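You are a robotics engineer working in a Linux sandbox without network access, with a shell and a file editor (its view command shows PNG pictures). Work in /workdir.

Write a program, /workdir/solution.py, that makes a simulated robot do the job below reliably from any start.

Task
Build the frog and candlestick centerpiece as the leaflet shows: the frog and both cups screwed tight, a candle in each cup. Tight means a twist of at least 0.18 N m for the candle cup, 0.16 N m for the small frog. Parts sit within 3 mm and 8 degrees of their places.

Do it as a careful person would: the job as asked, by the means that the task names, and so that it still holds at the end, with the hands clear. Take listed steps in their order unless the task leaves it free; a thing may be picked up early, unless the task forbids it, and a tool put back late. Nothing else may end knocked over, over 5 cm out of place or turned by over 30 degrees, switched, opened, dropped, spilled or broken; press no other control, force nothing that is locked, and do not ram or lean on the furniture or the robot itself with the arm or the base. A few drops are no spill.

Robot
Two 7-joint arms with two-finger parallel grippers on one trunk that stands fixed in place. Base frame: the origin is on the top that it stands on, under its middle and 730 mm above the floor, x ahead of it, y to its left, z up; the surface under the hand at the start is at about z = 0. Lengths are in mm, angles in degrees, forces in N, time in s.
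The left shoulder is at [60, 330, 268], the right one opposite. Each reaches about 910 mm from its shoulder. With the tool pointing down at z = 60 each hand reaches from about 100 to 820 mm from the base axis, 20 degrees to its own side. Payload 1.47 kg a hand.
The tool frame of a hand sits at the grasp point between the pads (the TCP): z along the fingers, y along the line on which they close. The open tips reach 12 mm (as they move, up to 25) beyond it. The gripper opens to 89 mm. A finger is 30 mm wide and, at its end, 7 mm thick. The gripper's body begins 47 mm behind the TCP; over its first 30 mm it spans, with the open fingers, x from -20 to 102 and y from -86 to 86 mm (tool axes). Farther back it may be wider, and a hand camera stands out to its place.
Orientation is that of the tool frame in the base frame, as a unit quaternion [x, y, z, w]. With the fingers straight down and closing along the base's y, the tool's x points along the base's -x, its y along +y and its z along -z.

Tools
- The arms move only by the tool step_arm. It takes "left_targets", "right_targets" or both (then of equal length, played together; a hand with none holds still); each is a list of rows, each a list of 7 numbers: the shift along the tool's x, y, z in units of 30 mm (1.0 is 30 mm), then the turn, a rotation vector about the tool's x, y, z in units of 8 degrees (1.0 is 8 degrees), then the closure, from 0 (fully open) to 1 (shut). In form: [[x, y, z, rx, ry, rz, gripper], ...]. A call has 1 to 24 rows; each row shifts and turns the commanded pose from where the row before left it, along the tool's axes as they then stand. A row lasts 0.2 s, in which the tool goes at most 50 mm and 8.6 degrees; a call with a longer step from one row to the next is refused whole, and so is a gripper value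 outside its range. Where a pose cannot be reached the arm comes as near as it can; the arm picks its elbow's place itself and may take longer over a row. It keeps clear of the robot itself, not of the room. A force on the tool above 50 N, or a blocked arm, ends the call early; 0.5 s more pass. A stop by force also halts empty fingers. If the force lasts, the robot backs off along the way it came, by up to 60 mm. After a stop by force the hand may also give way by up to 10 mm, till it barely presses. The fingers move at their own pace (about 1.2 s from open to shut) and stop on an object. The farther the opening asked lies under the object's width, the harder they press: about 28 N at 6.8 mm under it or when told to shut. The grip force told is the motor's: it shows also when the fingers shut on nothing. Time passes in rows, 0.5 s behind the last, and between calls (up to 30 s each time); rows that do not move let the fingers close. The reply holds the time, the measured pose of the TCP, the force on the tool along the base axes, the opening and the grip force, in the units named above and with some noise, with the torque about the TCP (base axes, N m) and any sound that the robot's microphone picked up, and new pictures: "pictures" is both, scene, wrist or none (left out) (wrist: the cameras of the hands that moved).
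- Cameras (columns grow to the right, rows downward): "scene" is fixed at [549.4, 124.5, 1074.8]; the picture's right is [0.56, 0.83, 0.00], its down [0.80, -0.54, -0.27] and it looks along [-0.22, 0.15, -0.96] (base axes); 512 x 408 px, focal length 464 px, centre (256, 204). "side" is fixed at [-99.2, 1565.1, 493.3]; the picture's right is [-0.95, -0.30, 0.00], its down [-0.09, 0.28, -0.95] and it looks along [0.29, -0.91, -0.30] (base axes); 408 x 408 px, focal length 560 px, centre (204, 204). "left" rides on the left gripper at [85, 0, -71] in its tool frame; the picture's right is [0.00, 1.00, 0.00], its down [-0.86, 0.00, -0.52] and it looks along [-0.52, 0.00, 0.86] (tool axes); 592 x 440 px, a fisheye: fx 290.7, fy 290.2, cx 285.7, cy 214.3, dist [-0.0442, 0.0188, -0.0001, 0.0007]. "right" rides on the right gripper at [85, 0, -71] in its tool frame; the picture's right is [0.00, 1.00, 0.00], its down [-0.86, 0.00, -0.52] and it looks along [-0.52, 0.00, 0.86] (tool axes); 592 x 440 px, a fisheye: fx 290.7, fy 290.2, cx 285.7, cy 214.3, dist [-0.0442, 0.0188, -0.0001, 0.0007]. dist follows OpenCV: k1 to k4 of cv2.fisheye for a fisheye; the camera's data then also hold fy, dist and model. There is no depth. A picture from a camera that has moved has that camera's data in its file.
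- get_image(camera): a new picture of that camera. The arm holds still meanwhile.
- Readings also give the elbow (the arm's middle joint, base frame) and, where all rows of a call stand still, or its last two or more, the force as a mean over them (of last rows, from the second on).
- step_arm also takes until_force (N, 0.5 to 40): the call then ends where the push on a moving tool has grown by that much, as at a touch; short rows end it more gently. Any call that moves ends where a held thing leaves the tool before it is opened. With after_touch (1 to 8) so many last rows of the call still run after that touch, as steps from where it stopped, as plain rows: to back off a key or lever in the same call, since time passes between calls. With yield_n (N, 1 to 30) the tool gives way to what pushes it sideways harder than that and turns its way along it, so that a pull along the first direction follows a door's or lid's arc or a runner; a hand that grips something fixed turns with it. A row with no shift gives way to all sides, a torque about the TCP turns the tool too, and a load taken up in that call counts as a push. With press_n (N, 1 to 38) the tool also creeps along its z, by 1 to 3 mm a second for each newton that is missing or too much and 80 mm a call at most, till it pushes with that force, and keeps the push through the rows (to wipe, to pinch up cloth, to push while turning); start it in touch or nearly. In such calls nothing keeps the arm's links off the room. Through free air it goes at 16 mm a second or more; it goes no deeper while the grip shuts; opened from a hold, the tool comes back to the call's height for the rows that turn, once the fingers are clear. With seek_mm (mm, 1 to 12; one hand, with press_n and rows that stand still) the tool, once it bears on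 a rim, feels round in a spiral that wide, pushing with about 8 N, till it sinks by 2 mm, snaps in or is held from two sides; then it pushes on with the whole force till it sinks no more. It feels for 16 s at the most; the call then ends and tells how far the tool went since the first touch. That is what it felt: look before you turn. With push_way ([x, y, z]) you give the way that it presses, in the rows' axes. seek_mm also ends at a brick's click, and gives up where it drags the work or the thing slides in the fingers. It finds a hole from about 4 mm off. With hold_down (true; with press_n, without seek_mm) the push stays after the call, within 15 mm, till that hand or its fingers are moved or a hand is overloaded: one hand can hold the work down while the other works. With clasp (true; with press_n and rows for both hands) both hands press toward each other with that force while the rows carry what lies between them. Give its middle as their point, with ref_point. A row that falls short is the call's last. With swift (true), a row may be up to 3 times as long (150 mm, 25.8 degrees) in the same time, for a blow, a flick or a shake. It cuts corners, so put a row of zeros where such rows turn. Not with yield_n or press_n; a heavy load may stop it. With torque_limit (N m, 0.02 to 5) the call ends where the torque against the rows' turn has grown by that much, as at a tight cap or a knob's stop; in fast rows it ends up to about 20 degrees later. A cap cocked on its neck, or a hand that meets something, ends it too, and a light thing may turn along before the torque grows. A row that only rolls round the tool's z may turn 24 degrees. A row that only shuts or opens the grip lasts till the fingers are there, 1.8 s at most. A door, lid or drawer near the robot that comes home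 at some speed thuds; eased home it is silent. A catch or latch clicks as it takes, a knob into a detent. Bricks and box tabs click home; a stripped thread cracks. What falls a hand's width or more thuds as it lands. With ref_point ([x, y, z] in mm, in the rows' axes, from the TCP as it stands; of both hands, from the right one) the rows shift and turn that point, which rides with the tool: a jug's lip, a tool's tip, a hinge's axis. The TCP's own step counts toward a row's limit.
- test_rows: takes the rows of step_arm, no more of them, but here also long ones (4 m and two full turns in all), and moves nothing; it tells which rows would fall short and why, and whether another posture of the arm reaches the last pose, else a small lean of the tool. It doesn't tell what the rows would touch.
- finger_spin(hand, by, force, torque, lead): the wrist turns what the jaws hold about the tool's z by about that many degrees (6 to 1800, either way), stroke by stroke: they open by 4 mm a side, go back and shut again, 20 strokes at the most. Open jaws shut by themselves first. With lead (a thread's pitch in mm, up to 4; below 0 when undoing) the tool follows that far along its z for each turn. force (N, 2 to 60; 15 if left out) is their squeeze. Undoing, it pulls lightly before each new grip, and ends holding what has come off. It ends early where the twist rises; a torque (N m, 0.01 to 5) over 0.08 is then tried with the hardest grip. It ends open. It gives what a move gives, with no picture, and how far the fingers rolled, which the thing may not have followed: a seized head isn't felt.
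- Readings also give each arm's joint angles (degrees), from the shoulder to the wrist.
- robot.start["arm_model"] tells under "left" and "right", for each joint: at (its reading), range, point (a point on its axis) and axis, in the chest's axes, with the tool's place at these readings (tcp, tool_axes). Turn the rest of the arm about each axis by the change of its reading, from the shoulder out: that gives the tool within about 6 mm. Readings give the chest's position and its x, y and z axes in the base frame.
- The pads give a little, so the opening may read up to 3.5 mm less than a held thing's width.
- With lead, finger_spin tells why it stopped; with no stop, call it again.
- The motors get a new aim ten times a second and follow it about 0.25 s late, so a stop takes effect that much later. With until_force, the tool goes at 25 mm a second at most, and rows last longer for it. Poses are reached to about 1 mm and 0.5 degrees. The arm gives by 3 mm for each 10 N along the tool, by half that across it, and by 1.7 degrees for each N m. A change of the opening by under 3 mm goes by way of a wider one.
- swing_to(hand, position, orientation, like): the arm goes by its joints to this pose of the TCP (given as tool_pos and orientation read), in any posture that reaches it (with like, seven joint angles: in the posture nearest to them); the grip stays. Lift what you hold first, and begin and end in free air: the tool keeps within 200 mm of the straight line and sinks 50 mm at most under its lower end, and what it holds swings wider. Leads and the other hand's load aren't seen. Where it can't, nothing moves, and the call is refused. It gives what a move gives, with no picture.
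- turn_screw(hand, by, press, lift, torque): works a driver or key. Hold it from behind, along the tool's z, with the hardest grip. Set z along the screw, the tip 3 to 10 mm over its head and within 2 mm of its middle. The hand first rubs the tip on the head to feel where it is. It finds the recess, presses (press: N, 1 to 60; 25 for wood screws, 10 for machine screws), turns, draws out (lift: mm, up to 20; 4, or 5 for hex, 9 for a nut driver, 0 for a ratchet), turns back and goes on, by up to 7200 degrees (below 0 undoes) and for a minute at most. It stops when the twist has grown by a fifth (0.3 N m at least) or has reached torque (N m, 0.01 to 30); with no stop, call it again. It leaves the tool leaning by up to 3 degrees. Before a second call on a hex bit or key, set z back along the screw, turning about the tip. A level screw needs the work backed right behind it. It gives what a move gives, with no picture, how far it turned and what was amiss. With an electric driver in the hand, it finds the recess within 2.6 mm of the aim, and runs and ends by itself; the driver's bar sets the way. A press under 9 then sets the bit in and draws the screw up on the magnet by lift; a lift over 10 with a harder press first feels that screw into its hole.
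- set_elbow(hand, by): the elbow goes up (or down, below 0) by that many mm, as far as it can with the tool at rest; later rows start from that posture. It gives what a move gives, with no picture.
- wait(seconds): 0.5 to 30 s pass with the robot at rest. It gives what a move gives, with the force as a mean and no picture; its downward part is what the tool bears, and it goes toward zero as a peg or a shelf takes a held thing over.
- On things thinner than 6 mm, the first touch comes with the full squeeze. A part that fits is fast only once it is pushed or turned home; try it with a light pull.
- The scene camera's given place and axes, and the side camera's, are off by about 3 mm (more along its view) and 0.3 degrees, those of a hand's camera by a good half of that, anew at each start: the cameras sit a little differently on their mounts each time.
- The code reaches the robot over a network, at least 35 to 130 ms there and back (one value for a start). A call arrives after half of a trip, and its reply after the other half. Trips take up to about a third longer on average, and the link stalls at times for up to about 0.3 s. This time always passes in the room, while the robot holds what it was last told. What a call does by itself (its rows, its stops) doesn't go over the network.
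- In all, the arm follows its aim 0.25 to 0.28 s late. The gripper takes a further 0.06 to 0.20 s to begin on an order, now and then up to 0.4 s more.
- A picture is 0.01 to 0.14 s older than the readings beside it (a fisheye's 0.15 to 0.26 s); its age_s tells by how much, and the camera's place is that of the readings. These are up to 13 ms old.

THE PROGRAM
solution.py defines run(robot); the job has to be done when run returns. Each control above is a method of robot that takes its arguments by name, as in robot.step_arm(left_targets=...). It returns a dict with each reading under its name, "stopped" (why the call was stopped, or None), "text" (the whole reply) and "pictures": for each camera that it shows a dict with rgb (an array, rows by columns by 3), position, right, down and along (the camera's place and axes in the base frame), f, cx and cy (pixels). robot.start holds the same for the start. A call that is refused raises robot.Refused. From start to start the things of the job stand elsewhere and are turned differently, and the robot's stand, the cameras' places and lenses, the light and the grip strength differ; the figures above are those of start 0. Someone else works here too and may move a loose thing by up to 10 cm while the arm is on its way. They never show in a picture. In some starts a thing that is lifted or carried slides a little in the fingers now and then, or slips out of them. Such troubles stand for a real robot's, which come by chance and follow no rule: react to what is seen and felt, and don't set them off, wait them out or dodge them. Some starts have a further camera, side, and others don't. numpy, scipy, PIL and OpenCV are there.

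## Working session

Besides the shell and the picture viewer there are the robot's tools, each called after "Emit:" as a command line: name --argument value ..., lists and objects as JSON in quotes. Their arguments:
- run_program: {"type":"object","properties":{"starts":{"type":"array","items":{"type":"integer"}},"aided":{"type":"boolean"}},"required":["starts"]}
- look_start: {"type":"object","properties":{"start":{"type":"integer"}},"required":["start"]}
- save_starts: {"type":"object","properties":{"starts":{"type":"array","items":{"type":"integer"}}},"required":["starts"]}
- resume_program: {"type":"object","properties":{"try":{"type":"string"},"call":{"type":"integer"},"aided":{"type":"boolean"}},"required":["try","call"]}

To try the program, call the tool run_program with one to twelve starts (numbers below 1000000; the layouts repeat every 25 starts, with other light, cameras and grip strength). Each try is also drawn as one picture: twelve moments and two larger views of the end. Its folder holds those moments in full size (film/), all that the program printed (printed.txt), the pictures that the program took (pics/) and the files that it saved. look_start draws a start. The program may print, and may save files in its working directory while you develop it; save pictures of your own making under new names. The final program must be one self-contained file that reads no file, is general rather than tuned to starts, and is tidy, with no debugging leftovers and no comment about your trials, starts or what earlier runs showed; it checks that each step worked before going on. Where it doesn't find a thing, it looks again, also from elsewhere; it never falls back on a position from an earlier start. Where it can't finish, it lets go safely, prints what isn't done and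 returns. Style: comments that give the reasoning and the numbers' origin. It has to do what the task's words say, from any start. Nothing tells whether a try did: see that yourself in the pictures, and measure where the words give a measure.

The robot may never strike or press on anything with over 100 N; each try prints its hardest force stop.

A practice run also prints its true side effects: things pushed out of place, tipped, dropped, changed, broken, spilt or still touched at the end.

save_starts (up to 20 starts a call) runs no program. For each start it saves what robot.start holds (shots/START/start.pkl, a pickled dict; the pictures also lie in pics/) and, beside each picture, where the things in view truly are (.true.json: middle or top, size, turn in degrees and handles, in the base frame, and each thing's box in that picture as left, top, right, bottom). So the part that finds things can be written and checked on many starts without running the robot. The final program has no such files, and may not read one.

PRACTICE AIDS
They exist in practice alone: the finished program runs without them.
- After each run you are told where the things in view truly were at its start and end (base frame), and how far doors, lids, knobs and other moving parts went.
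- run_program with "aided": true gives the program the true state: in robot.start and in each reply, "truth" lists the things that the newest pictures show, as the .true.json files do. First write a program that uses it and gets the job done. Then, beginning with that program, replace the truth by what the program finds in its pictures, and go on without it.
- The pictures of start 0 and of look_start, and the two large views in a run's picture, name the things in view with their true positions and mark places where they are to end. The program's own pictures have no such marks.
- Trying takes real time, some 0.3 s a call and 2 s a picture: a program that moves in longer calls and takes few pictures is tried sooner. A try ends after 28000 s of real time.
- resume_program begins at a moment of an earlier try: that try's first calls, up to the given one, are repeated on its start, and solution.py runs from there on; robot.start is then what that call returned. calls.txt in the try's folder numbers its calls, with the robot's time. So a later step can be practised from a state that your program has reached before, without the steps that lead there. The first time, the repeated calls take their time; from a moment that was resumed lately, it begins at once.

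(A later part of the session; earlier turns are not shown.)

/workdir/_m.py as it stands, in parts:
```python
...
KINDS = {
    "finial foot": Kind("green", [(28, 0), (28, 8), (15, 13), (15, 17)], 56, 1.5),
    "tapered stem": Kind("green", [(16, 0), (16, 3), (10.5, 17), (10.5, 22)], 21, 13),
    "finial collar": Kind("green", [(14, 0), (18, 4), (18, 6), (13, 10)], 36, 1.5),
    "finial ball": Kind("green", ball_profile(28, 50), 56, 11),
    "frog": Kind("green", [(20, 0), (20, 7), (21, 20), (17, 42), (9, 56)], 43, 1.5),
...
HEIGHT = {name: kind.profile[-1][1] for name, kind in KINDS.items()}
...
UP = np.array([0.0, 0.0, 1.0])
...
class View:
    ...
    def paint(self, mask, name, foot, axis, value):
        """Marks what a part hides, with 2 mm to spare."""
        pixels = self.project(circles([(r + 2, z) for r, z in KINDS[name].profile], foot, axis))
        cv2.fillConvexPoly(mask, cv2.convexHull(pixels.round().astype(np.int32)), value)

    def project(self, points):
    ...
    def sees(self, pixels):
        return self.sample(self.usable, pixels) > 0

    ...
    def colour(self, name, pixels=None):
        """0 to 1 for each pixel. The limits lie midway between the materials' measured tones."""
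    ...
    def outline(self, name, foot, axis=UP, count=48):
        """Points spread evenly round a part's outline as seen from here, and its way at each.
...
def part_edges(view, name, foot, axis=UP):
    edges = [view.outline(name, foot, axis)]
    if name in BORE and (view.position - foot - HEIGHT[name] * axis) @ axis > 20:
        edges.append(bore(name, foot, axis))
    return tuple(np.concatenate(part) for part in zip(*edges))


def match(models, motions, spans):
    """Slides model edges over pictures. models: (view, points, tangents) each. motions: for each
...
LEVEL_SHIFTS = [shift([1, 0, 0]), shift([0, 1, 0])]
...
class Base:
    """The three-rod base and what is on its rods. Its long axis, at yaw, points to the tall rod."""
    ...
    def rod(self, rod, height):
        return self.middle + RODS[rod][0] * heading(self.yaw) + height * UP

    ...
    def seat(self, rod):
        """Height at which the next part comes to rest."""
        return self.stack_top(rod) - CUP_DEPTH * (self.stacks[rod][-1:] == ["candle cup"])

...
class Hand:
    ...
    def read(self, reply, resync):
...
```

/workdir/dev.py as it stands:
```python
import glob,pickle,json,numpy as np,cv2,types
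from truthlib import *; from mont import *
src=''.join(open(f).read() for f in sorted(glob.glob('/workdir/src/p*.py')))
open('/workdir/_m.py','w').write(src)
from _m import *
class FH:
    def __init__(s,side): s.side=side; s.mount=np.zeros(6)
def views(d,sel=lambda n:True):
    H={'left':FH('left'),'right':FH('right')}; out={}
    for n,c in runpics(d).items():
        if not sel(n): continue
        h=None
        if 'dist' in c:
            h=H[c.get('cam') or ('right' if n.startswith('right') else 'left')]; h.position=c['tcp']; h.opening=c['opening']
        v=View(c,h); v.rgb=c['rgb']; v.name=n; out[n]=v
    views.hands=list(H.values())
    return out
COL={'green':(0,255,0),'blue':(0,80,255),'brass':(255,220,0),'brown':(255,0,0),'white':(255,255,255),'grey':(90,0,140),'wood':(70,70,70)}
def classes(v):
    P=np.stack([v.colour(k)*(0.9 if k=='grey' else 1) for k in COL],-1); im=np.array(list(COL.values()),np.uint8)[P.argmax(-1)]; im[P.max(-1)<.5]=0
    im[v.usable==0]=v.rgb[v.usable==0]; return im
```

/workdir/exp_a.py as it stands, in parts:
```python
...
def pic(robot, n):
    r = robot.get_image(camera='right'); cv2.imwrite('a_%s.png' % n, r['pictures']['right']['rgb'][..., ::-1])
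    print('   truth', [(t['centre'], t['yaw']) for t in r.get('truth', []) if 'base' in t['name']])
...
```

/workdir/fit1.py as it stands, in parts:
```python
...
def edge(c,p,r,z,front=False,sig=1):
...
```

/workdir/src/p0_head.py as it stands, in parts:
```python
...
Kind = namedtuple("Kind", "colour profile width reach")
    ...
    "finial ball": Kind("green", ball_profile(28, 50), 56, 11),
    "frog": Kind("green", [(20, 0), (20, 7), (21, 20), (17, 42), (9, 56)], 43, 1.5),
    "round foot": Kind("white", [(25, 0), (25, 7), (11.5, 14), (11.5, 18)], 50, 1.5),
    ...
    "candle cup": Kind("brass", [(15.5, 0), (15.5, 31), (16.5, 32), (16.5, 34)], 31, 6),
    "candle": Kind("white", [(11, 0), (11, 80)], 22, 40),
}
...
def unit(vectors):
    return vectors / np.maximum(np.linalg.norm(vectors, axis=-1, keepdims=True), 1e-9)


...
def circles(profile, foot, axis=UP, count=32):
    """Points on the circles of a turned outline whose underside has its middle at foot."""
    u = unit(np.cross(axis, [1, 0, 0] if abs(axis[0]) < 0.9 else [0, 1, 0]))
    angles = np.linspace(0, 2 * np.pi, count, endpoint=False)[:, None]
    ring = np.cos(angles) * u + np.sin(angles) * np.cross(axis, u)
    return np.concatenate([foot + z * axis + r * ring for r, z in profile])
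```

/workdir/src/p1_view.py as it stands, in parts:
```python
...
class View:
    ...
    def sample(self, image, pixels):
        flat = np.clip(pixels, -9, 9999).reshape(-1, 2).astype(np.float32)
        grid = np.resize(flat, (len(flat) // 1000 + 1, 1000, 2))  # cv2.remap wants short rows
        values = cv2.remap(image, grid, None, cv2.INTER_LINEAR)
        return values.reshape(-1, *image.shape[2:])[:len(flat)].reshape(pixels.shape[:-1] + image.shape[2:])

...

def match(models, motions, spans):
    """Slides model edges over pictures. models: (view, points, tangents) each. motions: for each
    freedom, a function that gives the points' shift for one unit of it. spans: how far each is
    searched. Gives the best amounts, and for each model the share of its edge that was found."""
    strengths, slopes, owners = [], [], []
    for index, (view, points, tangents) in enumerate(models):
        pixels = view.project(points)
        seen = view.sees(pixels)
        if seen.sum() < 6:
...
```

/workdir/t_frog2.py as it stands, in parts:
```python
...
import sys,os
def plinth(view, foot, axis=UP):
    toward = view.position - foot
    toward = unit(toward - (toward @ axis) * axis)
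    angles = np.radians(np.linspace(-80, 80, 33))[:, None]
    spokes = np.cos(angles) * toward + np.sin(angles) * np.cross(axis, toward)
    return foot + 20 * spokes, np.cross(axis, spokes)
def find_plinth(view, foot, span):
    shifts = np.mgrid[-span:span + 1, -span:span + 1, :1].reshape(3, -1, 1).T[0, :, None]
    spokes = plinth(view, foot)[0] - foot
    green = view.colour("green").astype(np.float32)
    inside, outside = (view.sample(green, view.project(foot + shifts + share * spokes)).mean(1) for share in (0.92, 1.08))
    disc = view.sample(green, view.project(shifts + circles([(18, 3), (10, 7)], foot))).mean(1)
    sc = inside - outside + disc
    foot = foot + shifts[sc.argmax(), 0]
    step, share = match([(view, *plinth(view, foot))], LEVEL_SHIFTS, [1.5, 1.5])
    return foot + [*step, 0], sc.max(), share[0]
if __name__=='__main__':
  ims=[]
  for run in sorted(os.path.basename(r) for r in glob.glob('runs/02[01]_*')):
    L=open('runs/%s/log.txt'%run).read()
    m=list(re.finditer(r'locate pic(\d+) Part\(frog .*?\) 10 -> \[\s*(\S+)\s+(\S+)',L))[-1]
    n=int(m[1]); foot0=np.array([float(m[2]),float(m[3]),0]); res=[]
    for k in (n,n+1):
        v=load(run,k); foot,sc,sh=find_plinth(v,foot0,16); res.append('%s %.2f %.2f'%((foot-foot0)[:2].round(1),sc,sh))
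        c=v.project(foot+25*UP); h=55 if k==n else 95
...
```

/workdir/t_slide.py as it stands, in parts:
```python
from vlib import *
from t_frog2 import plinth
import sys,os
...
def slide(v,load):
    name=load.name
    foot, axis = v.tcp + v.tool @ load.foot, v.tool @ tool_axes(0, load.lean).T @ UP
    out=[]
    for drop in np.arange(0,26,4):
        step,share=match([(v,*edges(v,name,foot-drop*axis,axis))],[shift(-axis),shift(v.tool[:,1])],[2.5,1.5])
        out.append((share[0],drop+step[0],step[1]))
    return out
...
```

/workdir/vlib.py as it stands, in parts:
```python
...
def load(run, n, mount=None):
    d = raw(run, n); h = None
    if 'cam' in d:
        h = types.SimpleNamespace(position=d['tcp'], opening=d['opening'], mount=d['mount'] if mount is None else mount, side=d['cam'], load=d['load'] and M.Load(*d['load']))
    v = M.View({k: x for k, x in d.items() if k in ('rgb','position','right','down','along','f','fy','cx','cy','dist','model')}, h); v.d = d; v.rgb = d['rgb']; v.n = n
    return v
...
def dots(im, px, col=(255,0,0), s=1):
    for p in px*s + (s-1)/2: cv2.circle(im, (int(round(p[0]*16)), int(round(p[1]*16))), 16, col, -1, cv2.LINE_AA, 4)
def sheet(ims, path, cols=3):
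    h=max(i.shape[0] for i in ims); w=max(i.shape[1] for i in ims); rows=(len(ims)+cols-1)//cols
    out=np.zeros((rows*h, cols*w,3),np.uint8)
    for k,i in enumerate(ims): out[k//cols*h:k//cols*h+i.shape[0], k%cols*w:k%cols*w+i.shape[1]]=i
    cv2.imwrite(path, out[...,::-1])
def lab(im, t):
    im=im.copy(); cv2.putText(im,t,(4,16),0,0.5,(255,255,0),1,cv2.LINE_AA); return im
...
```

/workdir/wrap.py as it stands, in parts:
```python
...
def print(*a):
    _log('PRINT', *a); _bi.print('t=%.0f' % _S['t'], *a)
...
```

```bash
cd /workdir && grep -n -E "robot's|would meet|out of reach|itself" runs/021_start*/log.txt | grep -v '  test' | cut -c1-330 | head -30; echo; sed -n '/do_step frog/,$p' runs/021_start2/log.txt | cut -c1-260 | head -60
```

```text
runs/021_start10/log.txt:240: 214  449.1     r step n=7 [153.9 160.4 262.8] F [-0.1  0.   0.4] T0.01 op 64.2 0.1 q [60 96] ['right hand out of reach, approached as far as the arm can: row 1 (row 1: the arm would meet the other arm; short by 33.0 mm and 0.0 degrees)']
runs/021_start2/log.txt:207: 192  269.9     r step n=9 [ 27.5 -86.6 272.6] F [ 0.5 -0.4  0.1] T-0.01 op 55.7 0.0 q [ 28 -71] ["right hand out of reach, approached as far as the arm can: row 8 (row 8: the arm would meet the robot's body; short by 12.0 mm and 4.0 degrees)"]
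runs/021_start2/log.txt:208: 192  269.9 PRINT frog: out of reach; trying again
runs/021_start2/log.txt:240: 222  305.6     r step n=21 [ 16.6 -89.9 270.3] F [ 0.1 -0.9 -0.6] T0.00 op 44.9 25.0 q [ 12 -56] ["right hand out of reach, approached as far as the arm can: row 2 (row 2: the arm would meet the robot's body; short by 21.0 mm and 7.0 degrees)"]
runs/021_start2/log.txt:241: 222  305.6 PRINT frog: out of reach; trying again
runs/021_start2/log.txt:245: 226  307.9     r step n=20 [ 16.3 -90.  270.3] F [ 0.1 -0.4  0.1] T0.01 op 44.9 24.9 q [ 12 -56] ["right hand out of reach, approached as far as the arm can: row 1 (row 1: the arm would meet the robot's body; short by 32.0 mm and 7.0 degrees)"]
runs/021_start2/log.txt:246: 226  307.9 PRINT frog: out of reach; trying again
runs/021_start2/log.txt:250: 230  310.2     r step n=20 [ 16.3 -90.  270.3] F [ 0.2  0.4 -0.5] T0.00 op 44.9 24.5 q [ 12 -56] ["right hand out of reach, approached as far as the arm can: row 1 (row 1: the arm would meet the robot's body; short by 32.0 mm and 7.0 degrees)"]
runs/021_start2/log.txt:251: 230  310.2 PRINT frog: out of reach; trying again
runs/021_start2/log.txt:255: 234  312.5     r step n=20 [ 16.3 -90.  270.3] F [-0.5  0.3 -0.5] T0.00 op 44.9 24.5 q [ 12 -56] ["right hand out of reach, approached as far as the arm can: row 1 (row 1: the arm would meet the robot's body; short by 32.0 mm and 7.0 degrees)"]
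runs/021_start2/log.txt:256: 234  312.5 PRINT frog: out of reach; trying again
runs/021_start2/log.txt:260: 238  314.9     r step n=20 [ 16.3 -90.  270.3] F [-0.4 -0.8  0.4] T-0.03 op 44.9 24.5 q [ 12 -56] ["right hand out of reach, approached as far as the arm can: row 1 (row 1: the arm would meet the robot's body; short by 33.0 mm and 7.0 degrees)"]
runs/021_start2/log.txt:261: 238  314.9 PRINT frog: out of reach; trying again
runs/021_start2/log.txt:265: 242  317.1     r step n=20 [ 16.3 -90.  270.3] F [ 0.  -0.5  0.9] T-0.01 op 44.9 25.1 q [ 12 -56] ["right hand out of reach, approached as far as the arm can: row 1 (row 1: the arm would meet the robot's body; short by 32.0 mm and 7.0 degrees)"]
runs/021_start2/log.txt:266: 242  317.1 PRINT frog: out of reach; trying again
runs/021_start2/log.txt:270: 246  319.4     r step n=20 [ 16.3 -90.  270.3] F [ 0.6 -0.5  0.2] T-0.01 op 44.9 24.7 q [ 12 -56] ["right hand out of reach, approached as far as the arm can: row 1 (row 1: the arm would meet the robot's body; short by 32.0 mm and 7.0 degrees)"]
runs/021_start2/log.txt:271: 246  319.4 PRINT frog: out of reach; trying again
runs/021_start2/log.txt:275: 250  321.7     r step n=20 [ 16.3 -90.  270.3] F [-0.2  0.2 -0.7] T-0.02 op 44.9 24.7 q [ 12 -56] ["right hand out of reach, approached as far as the arm can: row 1 (row 1: the arm would meet the robot's body; short by 33.0 mm and 7.0 degrees)"]
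runs/021_start2/log.txt:276: 250  321.7 PRINT frog: out of reach; trying again
runs/021_start6/log.txt:82:  93  148.4     r step n=1 until_force=6 [ 104.8 -202.7   44.5] F [-0.1  0.1 -0.3] T-0.01 op 45.8 0.0 q [ 24 -13] ["right hand out of reach, approached as far as the arm can: row 1 (row 1: the arm would meet the robot's body; short by 3.0 mm and 0.0 degrees)"]
runs/021_start6/log.txt:95: 104  161.2     r step n=1 until_force=6 [ 105.1 -201.6   45.8] F [ 0.5 -0.5 -0.1] T-0.03 op 45.8 0.1 q [ 23 -12] ["right hand out of reach, approached as far as the arm can: row 1 (row 1: the arm would meet the robot's body; short by 4.0 mm and 0.0 degrees)"]
runs/021_start6/log.txt:106: 113  171.9     r step n=1 until_force=6 [ 104.  -202.5   47.4] F [-0.5  0.  -0.7] T-0.01 op 45.8 0.0 q [ 24 -12] ["right hand out of reach, approached as far as the arm can: row 1 (row 1: the arm would meet the robot's body; short by 4.0 mm and 0.0 degrees)"]
runs/021_start6/log.txt:120: 125  184.9     r step n=1 until_force=6 [ 106.2 -202.7   44.4] F [ 0.4 -0.6  0.1] T-0.02 op 45.8 0.1 q [ 24 -13] ["right hand out of reach, approached as far as the arm can: row 1 (row 1: the arm would meet the robot's body; short by 3.0 mm and 0.0 degrees)"]
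runs/021_start6/log.txt:131: 134  195.5     r step n=1 until_force=6 [ 105.5 -203.2   47.7] F [-0.2 -0.5  0.1] T0.05 op 45.8 0.1 q [ 24 -13] ["right hand out of reach, approached as far as the arm can: row 1 (row 1: the arm would meet the robot's body; short by 4.0 mm and 0.0 degrees)"]

 177  251.9 >> do_step frog middle (real 578)
 177  251.9 >> pick frog middle 
 178  253.0     r step n=1 [345.8   7.3 269.9] F [0.  0.3 0.6] T0.00 op 69.7 0.0 q [34 -4] 
 179  258.2     r step n=23 [  58.9 -708.8  339.6] F [-1.   1.   0.5] T-0.03 op 69.7 0.2 q [-31   8] 
 180  258.2    test ['left hand would fall short: row 17, 18, 19, 20 (row 17: the arm would meet the other arm; short by 7.0 mm and 1.0 degrees; another posture of the arm reaches the last pose)']
 181  258.2    test ['left hand would fall short: row 18, 19, 20 (row 18: the arm would meet the other arm; short by 137.0 mm and 22.0 degrees; another posture of the arm reaches the last pose)']
 182  258.2    test ['left hand would fall short: row 18, 19, 20, 21 (row 18: the arm would meet the other arm; short by 10.0 mm and 2.0 degrees; another posture of the arm reaches the last pose)']
 183  258.2    test ['left hand would fall short: row 14, 15, 16, 17 (row 14: the arm would meet the other arm; short by 36.0 mm and 5.0 degrees; another posture of the arm reaches the last pose)']
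 184  258.2    test ['left hand would fall short: row 11, 12, 13 (row 11: the arm would meet the other arm; short by 123.0 mm and 16.0 degrees; another posture of the arm reaches the last pose)']
 185  258.2    test ['left hand would fall short: row 16, 17, 18, 19 (row 16: the arm would meet the other arm; short by 21.0 mm and 5.0 degrees; another posture of the arm reaches the last pose)']
 186  258.2    test ['left hand would fall short: row 11, 12, 13 (row 11: the arm would meet the other arm; short by 133.0 mm and 17.0 degrees; another posture of the arm reaches the last pose)']
 187  260.1     l step n=1 [ 58.6 710.1 339. ] F [0.3 0.9 0.7] T-0.02 op 88.8 0.0 q [-25  98] 
 188  260.9     l step n=1 [ 58.6 710.1 339. ] F [ 0.5 -0.4 -0.4] T-0.01 op 88.8 0.0 q [-25  98] 
 190  262.2     r step n=1 [  59.9 -709.7  339.8] F [-0.1  0.7 -0.5] T0.02 op 55.7 0.0 q [-31   8] 
 191  267.7     r step n=24 [203.8 -96.3 286.5] F [0.3 0.1 1.2] T0.03 op 55.7 0.1 q [ 23 -46] 
 192  269.9     r step n=9 [ 27.5 -86.6 272.6] F [ 0.5 -0.4  0.1] T-0.01 op 55.7 0.0 q [ 28 -71] ["right hand out of reach, approached as far as the arm can: row 8 (row 8: the arm would meet the robot's body; short by 12.0 mm and 4.0 degrees)"]
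 192  269.9 PRINT frog: out of reach; trying again
 192  269.9 >> pick frog middle 
 193  270.9     r step n=1 [ 27.7 -86.4 272.7] F [0.8 0.  0.5] T0.01 op 55.7 0.0 q [ 28 -71] 
 194  276.7     r step n=24 [  57.2 -710.9  338. ] F [-0.1  0.2 -0.5] T0.00 op 55.7 0.0 q [-44 -53] 
 195  276.7    test ['left hand would fall short: row 17, 18, 19, 20 (row 17: the arm would meet the other arm; short by 7.0 mm and 1.0 degrees; another posture of the arm reaches the last pose)']
 196  276.7    test ['left hand would fall short: row 18, 19, 20 (row 18: the arm would meet the other arm; short by 134.0 mm and 21.0 degrees; another posture of the arm reaches the last pose)']
 197  276.7    test ['left hand would fall short: row 18, 19, 20, 21 (row 18: the arm would meet the other arm; short by 6.0 mm and 1.0 degrees; another posture of the arm reaches the last pose)']
 198  276.7    test ['left hand would fall short: row 14, 15, 16, 17 (row 14: the arm would meet the other arm; short by 22.0 mm and 3.0 degrees; another posture of the arm reaches the last pose)']
 199  276.7    test ['left hand would fall short: row 11, 12, 13 (row 11: the arm would meet the other arm; short by 123.0 mm and 16.0 degrees; another posture of the arm reaches the last pose)']
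 200  276.7    test ['left hand would fall short: row 16, 17, 18, 19 (row 16: the arm would meet the other arm; short by 21.0 mm and 5.0 degrees; another posture of the arm reaches the last pose)']
 201  276.7    test ['left hand would fall short: row 11, 12, 13 (row 11: the arm would meet the other arm; short by 131.0 mm and 17.0 degrees; another posture of the arm reaches the last pose)']
 202  278.6     l step n=1 [ 58.7 710.  339. ] F [ 1.2 -0.8  0.3] T0.02 op 88.8 0.1 q [-25  98] 
 203  279.4     l step n=1 [ 58.7 710.  339. ] F [-0.2  1.1  0.6] T-0.02 op 88.8 0.1 q [-25  98] 
 205  280.3     r step n=1 [  57.7 -711.   338.1] F [ 0.5 -0.1  0. ] T-0.01 op 55.7 0.0 q [-44 -53] 
 206  286.5     r step n=24 [ -4.8 -98.1 270.2] F [-0.7 -0.2 -0.4] T-0.01 op 55.7 0.0 q [ 30 -77] 
 207  289.1     r step n=6 [   5.6 -134.4  120.3] F [ 0.3  0.3 -1.1] T0.00 op 55.7 0.0 q [ 50 -73] 
 207  289.1   = approach [105] -> Way(3.7 right goal [  20.3 -142.4   27.3] yaw 153 lean 10)
 208  289.1   = locate pic44 Part(frog [  16.  -140.3] 0.63) 10 -> [  20.8 -139.7    0. ]
 209  293.9     r step n=2 until_force=3 [  23.7 -139.9   32.8] F [ 0.3 -1.   0.5] T-0.01 op 55.7 0.1 q [ 32 -54] 
 210  294.6     r step n=1 until_force=6 [  24.1 -141.3   29.1] F [ 0.1 -0.2 -0.3] T0.04 op 55.7 0.1 q [ 32 -53] 
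 211  295.4     r step n=1 until_force=6 [  24.6 -142.7   27.9] F [ 0.   0.8 -0.4] T0.04 op 55.7 0.0 q [ 30 -51] 
 212  296.2     r step n=1 until_force=6 [  24.8 -141.5   28.2] F [ 0.5 -0.2 -0.3] T0.00 op 55.7 0.0 q [ 30 -51] 
 213  297.1     r step n=1 until_force=6 [  24.9 -141.6   26.9] F [ 0.2 -0.1 -0.4] T0.02 op 55.7 0.1 q [ 30 -51] 
 214  297.1   = still_there pic45 Part(frog [  20.8 -139.7] 0.63) -> True
 215  299.1     r step n=1 [  24.9 -141.7   26.8] F [-0.2 -0.5  0. ] T-0.04 op 44.9 25.2 q [ 30 -51] 
 215  299.1   mounts [-2.28 -0.28  1.23  0.12 -0.14  0.03] [ 0.69  2.89  0.98  0.07 -0.16 -0.08]
 216  300.1     r step n=1 [  24.9 -141.8   30.8] F [0.4 0.4 0.2] T0.00 op 44.9 25.6 q [ 29 -52] 
 217  301.7     r step n=5 [   6.7 -135.   120.2] F [ 1.1 -0.5 -1.1] T-0.02 op 44.9 25.5 q [ 24 -53] 
 218  303.0     r step n=4 [ -3.9 -99.4 270.3] F [ 0.  -0.2 -1.4] T0.01 op 44.9 25.1 q [ 12 -59] 
 218  303.0 >> set_down right[frog [ 9.1 -0.  25.6] 10.0] middle 
 219  303.0    test ["right hand would fall short: row 1, 2, 3, 4, 5, 6 (row 1: the arm would meet the robot's body; short by 6.0 mm and 10.0 degrees; another posture of the arm reaches the last pose)"]
 221  304.5     r step n=1 [ -4.1 -99.4 269.9] F [ 0.4 -0.3  0.7] T-0.01 op 44.9 25.5 q [ 12 -59] 
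 222  305.6     r step n=21 [ 16.6 -89.9 270.3] F [ 0.1 -0.9 -0.6] T0.00 op 44.9 25.0 q [ 12 -56] ["right hand out of reach, approached as far as the arm can: row 2 (row 2: the arm would meet the robot's body; short by 21.0 mm and 7.0 degrees)"]
 222  305.6 PRINT frog: out of reach; trying again
 222  305.6 >> set_down right[frog [ 9.1 -0.  25.6] 10.0] middle 
 223  305.6    test ["right hand would fall short: row 1, 2, 3, 4, 5, 6 (row 1: the arm would meet the robot's body; short by 10.0 mm and 21.0 degrees; another posture of the arm reaches the last pose)"]
 225  307.0     r step n=1 [ 16.3 -90.  270.3] F [ 0.4 -0.4  0.3] T0.00 op 44.9 25.1 q [ 12 -56] 
 226  307.9     r step n=20 [ 16.3 -90.  270.3] F [ 0.1 -0.4  0.1] T0.01 op 44.9 24.9 q [ 12 -56] ["right hand out of reach, approached as far as the arm can: row 1 (row 1: the arm would meet the robot's body; short by 32.0 mm and 7.0 degrees)"]
 226  307.9 PRINT frog: out of reach; trying again
 226  307.9 >> set_down right[frog [ 9.1 -0.  25.6] 10.0] middle 
 227  307.9    test ["right hand would fall short: row 1, 2, 3, 4, 5, 6 (row 1: the arm would meet the robot's body; short by 10.0 mm and 21.0 degrees; another posture of the arm reaches the last pose)"]
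 229  309.3     r step n=1 [ 16.3 -90.  270.3] F [ 0.5  0.1 -1. ] T0.01 op 44.9 24.7 q [ 12 -56] 
 230  310.2     r step n=20 [ 16.3 -90.  270.3] F [ 0.2  0.4 -0.5] T0.00 op 44.9 24.5 q [ 12 -56] ["right hand out of reach, approached as far as the arm can: row 1 (row 1: the arm would meet the robot's body; short by 32.0 mm and 7.0 degrees)"]
 230  310.2 PRINT frog: out of reach; trying again
```

```bash
cd /workdir && grep -h '  test' runs/021_start*/log.txt | sed 's/^ *[0-9]* *[0-9.]* *test//' | sed -E 's/[0-9]+(\.[0-9]+)?/N/g' | sort | uniq -c | sort -rn | head -12 | cut -c1-420; for s in 2 3 4 5 6 7 8 9 10 11 12 13; do echo "$s: tests $(grep -c '  test' runs/021_start$s/log.txt) setdown $(grep -c '>> set_down' runs/021_start$s/log.txt)"; cat runs/021_start$s/printed.txt | cut -c1-150 | sort -k2 | uniq -c -f1 | head; done
```

```text
      8  ['left hand would fall short: row N, N, N, N (row N: the arm would meet the other arm; short by N mm and N degrees; another posture of the arm reaches the last pose)']
      8  ["right hand would fall short: row N, N, N, N, N, N (row N: the arm would meet the robot's body; short by N mm and N degrees; another posture of the arm reaches the last pose)"]
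      6  ['left hand would fall short: row N, N, N (row N: the arm would meet the other arm; short by N mm and N degrees; another posture of the arm reaches the last pose)']
      4  ['right hand would fall short: row N, N, N, N (row N: the arm would meet the other arm; short by N mm and N degrees; another posture of the arm reaches the last pose)']
      3  ['right hand would fall short: row N, N, N (row N: the arm would meet the other arm; short by N mm and N degrees; another posture of the arm reaches the last pose)']
2: tests 23 setdown 8
      9 t=270 frog: out of reach; trying again
      1 t=322 the frog could not be put on the middle rod
3: tests 0 setdown 0
      1 t=259 finial ball: the fingers did not get round the finial ball; trying again
      1 t=265 finial ball: the finial ball is not where it was; trying again
      1 t=309 frog: something has been moved; trying again
      1 t=324 frog: the fingers did not get round the frog; trying again
      7 t=374 frog: the frog did not go on; trying again
      1 t=556 the frog could not be put on the middle rod
4: tests 0 setdown 1
      1 t=1261 done
5: tests 0 setdown 0
      9 t=1002 candle cup: something is in the way above the rod; trying again
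      1 t=177 tapered stem: the tapered stem is not where it was; trying again
      1 t=1002 the candle cup could not be put on the tall rod
6: tests 0 setdown 2
      1 t=1118 candle cup: something has been moved; trying again
      1 t=1402 done
      1 t=253 finial collar: something has been moved; trying again
      1 t=394 frog: the base is not where it was; trying again
      5 t=151 tapered stem: the fingers did not get round the tapered stem; trying again
7: tests 0 setdown 0
      1 t=1316 done
      1 t=138 finial foot: the base is not where it was; trying again
      1 t=328 frog: the base is not where it was; trying again
8: tests 0 setdown 1
      1 t=1278 done
      2 t=469 round foot: the round foot is not where it was; trying again
9: tests 6 setdown 0
      1 t=1321 done
      2 t=248 finial ball: the finial ball is not where it was; trying again
10: tests 0 setdown 0
      1 t=1218 done
      1 t=450 round foot: None; trying again
11: tests 0 setdown 0
      1 t=1301 done
12: tests 0 setdown 0
      1 t=1290 done
13: tests 0 setdown 0
      1 t=1347 done
      1 t=728 drip pan: the drip pan slipped out; trying again
```

```bash
cd /workdir && cat > t_sits.py <<'E'
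from vlib import *
import sys,os
rows={}
for run in sorted(os.path.basename(r) for r in glob.glob('runs/021_*')):
    for l in open('runs/%s/log.txt'%run):
        m=re.search(r'= sits pic(\d+) (.*) (\w+) ->',l)
        if not m: continue
        v=load(run,int(m[1])); name,rod=m[2],m[3]; b=Base(*v.d['base'],v.d['stacks'])
        def meas(name,foot):
            px=v.project(v.outline(name,foot)[0]); mid=v.project(foot+HEIGHT[name]/2*UP)
            inside=np.concatenate([mid+s*(px-mid) for s in (0.45,0.65,0.85)]); inside=inside[v.sees(inside)]
            return v.colour(KINDS[name].colour,inside).mean(), match([(v,*part_edges(v,name,foot))],LEVEL_SHIFTS,[2,2])[1][0]
        foot=b.rod(rod,b.seat(rod))
        # the same place before the part was on: the hover picture two earlier
        a=meas(name,foot); v=load(run,int(m[1])-2); ld=v.hand.load
        v.paint(v.usable,ld.name,v.tcp+v.tool@ld.foot,UP,0)
        rows.setdefault((name,rod),[]).append((*a,*meas(name,foot)))
for k,r in rows.items():
    r=np.array(r); print('%-26s'%str(k),'fill min %.2f med %.2f | edge min %.2f med %.2f || before: fill max %.2f edge max %.2f'%(r[:,0].min(),np.median(r[:,0]),r[:,1].min(),np.median(r[:,1]),np.nanmax(r[:,2]),r[:,3].max()))
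E
python3 t_sits.py 2>&1 | grep -v -i warn; grep -h -A1 'yield_n=1.5' runs/021_start4/log.txt | grep yield | cut -c1-200
```

```text
('finial foot', 'middle')  fill min 1.00 med 1.00 | edge min 0.43 med 0.47 || before: fill max 0.00 edge max 0.10
('tapered stem', 'middle') fill min 1.00 med 1.00 | edge min 0.39 med 0.52 || before: fill max 1.00 edge max 0.54
('finial collar', 'middle') fill min 1.00 med 1.00 | edge min 0.55 med 0.62 || before: fill max 1.00 edge max 0.39
('finial ball', 'middle')  fill min 0.96 med 0.97 | edge min 0.52 med 0.62 || before: fill max 0.43 edge max 0.27
('frog', 'middle')         fill min 0.73 med 0.94 | edge min 0.21 med 0.35 || before: fill max 0.65 edge max 0.34
('round foot', 'tall')     fill min 0.97 med 0.99 | edge min 0.60 med 0.67 || before: fill max 0.00 edge max 0.08
('ball bead', 'tall')      fill min 0.90 med 0.92 | edge min 0.60 med 0.63 || before: fill max 0.00 edge max 0.30
('vase spindle', 'tall')   fill min 0.89 med 0.97 | edge min 0.26 med 0.60 || before: fill max 0.05 edge max 0.38
('spacer ring', 'tall')    fill min 0.69 med 0.92 | edge min 0.19 med 0.72 || before: fill max 0.00 edge max 0.21
('spool spindle', 'tall')  fill min 0.79 med 0.93 | edge min 0.24 med 0.71 || before: fill max 0.00 edge max 0.39
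('drip pan', 'tall')       fill min 1.00 med 1.00 | edge min 0.67 med 0.72 || before: fill max 0.01 edge max 0.28
('round foot', 'short')    fill min 0.89 med 0.97 | edge min 0.41 med 0.62 || before: fill max 0.00 edge max 0.08
('vase spindle', 'short')  fill min 0.92 med 0.95 | edge min 0.36 med 0.41 || before: fill max 0.83 edge max 0.22
('ball bead', 'short')     fill min 0.75 med 0.86 | edge min 0.29 med 0.72 || before: fill max 0.00 edge max 0.25
('drip pan', 'short')      fill min 0.84 med 1.00 | edge min 0.24 med 0.77 || before: fill max 0.00 edge max 0.24
('candle cup', 'tall')     fill min 0.96 med 0.99 | edge min 0.24 med 0.48 || before: fill max 0.79 edge max 0.22
('candle cup', 'short')    fill min 0.94 med 0.98 | edge min 0.22 med 0.48 || before: fill max 0.80 edge max 0.11
('candle', 'short')        fill min 0.78 med 0.94 | edge min 0.57 med 0.68 || before: fill max 0.00 edge max 0.44
('candle', 'tall')         fill min 0.50 med 0.86 | edge min 0.17 med 0.60 || before: fill max 0.00 edge max 0.37
  79  129.0     r step n=12 until_force=6 yield_n=1.5 [ 333.3 -335.4   84.6] F [ 0.4  0.5 -0.1] T0.01 op 55.6 27.5 q [ 24 -12] 
 110  168.8     r step n=15 until_force=6 yield_n=1.5 [ 334.2 -336.7   84.6] F [-0.1  0.8 -0.9] T0.04 op 20.8 28.4 q [ 23 -11] 
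 168  248.0     r step n=11 until_force=6 yield_n=1.5 [ 333.7 -336.4  108.4] F [-0.3  0.1  0. ] T-0.02 op 55.9 27.9 q [19 -3] ["stopped in row 11 (right hand): the force on the tool changed by as much
 271  488.5     r step n=13 until_force=6 yield_n=1.5 [ 331.7 -229.5  136.7] F [-0.2  0.3 -0.7] T-0.01 op 33.4 28.0 q [13 -7] 
 302  527.0     r step n=13 until_force=6 yield_n=1.5 [ 332.5 -229.2  137.2] F [-0.1  0.5 -0.7] T-0.03 op 34.5 28.0 q [12 -6] 
 360  603.2     r step n=9 until_force=6 yield_n=1.5 [ 332.5 -229.4  156.2] F [-0.4  0.   1.4] T0.00 op 29.2 27.8 q [11 -6] ["stopped in row 9 (right hand): the force on the tool changed by as much as
 390  638.7     r step n=3 until_force=6 yield_n=1.5 [ 333.8 -229.4  184.4] F [-2.4  0.1  4.2] T-0.05 op 49.6 26.7 q [10 -5] 
 452  728.8     r step n=13 until_force=6 yield_n=1.5 [ 334.4 -439.4   96.6] F [-0.7  0.2 -0.5] T0.01 op 34.4 28.1 q [-7  3] 
 513  815.9     r step n=3 until_force=6 yield_n=1.5 [ 334.2 -439.7  145.6] F [-0.4  0.7  0.9] T0.03 op 49.7 27.1 q [-7  4] ["stopped in row 3 (right hand): the force on the tool changed by as much as
 648 1194.6     r step n=4 until_force=6 yield_n=1.5 [ 334.  -440.2  209.8] F [-1.  -0.5  0.7] T0.02 op 21.9 28.0 q [10 -6] ["stopped in row 4 (right hand): the force on the tool changed by as much as
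```

```bash
cd /workdir && cat > t_cand.py <<'E'
from vlib import *
ims=[]
for run,n in (('021_start12',111),('021_start12',116),('021_start4',118),('021_start13',116),('021_start9',118),('021_start5',104)):
    v=load(run,n); ld=v.hand.load; foot=v.tcp+v.tool@ld.foot
    im=cv2.resize(v.rgb[110:380,190:390],None,fx=2,fy=2,interpolation=cv2.INTER_CUBIC)
    dots(im,(v.project(part_edges(v,ld.name,foot)[0])-[190,110]),(255,0,0),2); ims.append(lab(im,'%s %d'%(run,n)))
sheet(ims,'view/s.png',3)
E
python3 t_cand.py
```

```text
(no output)
```

View /workdir/view/s.png

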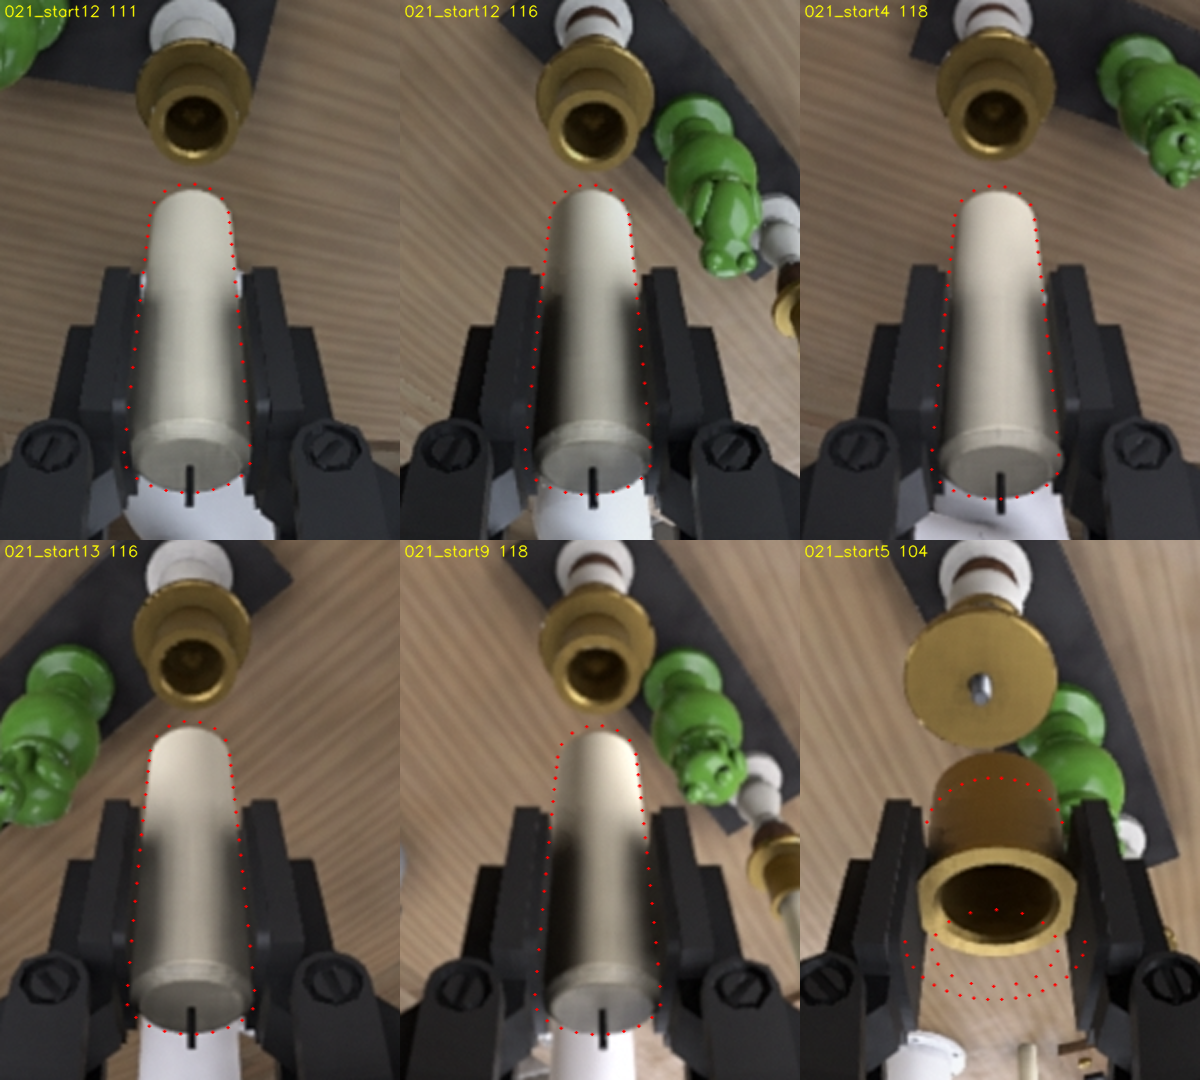

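```bash
cd /workdir && cp -r src old/src_021 && python3 - <<'E'
import re
def sub(path, old, new, count=1):
    s=open(path).read(); assert old in s, (path, old); open(path,'w').write(s.replace(old,new,count))
sub('src/p0_head.py','"candle": Kind("white", [(11, 0), (11, 80)], 22, 40),','"candle": Kind("white", [(9.5, 0), (11, 3), (11, 78), (10, 80)], 22, 40),')
sub('src/p0_head.py','(17, 42), (9, 56)], 43, 1.5)','(17, 42), (9, 56)], 40.5, 1.5)')
sub('src/p1_view.py','''def match(models''','''def plinth(view, foot, axis=UP):
    """The near half of the frog's round plinth: its one edge that shows whichever way it faces."""
    toward = view.position - foot
    toward = unit(toward - (toward @ axis) * axis)
    angles = np.radians(np.linspace(-80, 80, 33))[:, None]
    spokes = np.cos(angles) * toward + np.sin(angles) * np.cross(axis, toward)
    return foot + KINDS["frog"].profile[0][0] * spokes, np.cross(axis, spokes)


def find_plinth(view, foot):
    """The frog's foot: where the plinth's disc is all green and the green ends at its near edge."""
    shifts = np.mgrid[-16:17, -16:17, :1].reshape(3, -1).T[:, None]
    spokes, green = plinth(view, foot)[0] - foot, view.colour("green").astype(np.float32)
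    inside, beyond, body = (view.sample(green, view.project(foot + shifts + points)).mean(1)
                            for points in (0.92 * spokes, 1.08 * spokes, circles([(18, 3), (10, 7)], 0)))
    foot = foot + shifts[np.argmax(inside - beyond + body), 0]
    return foot + [*match([(view, *plinth(view, foot))], LEVEL_SHIFTS, [1.5, 1.5])[0], 0]


def close_edges(view, name, foot, axis=UP):
    return plinth(view, foot, axis) if name == "frog" else part_edges(view, name, foot, axis)


def match(models''')
E
sed -i 's/    return plinth(v,foot,axis) if name==.frog. else part_edges(v,name,foot,axis)/    return close_edges(v,name,foot,axis)/; s/^from t_frog2 import plinth//; s/np.arange(0,26,4)/np.arange(-8,26,4)/' t_slide.py; python3 t_slide.py | grep -A14 '^candle  '
```

```text
candle         n=36 drop med -0.2 sd 0.6 share min 0.54 med 0.69  runner-up max 0.62
       13:122 drop 2.6 share 0.76 other 0.60 y 0.3 at0 0.56 [-0.1  0.   3.1]
```

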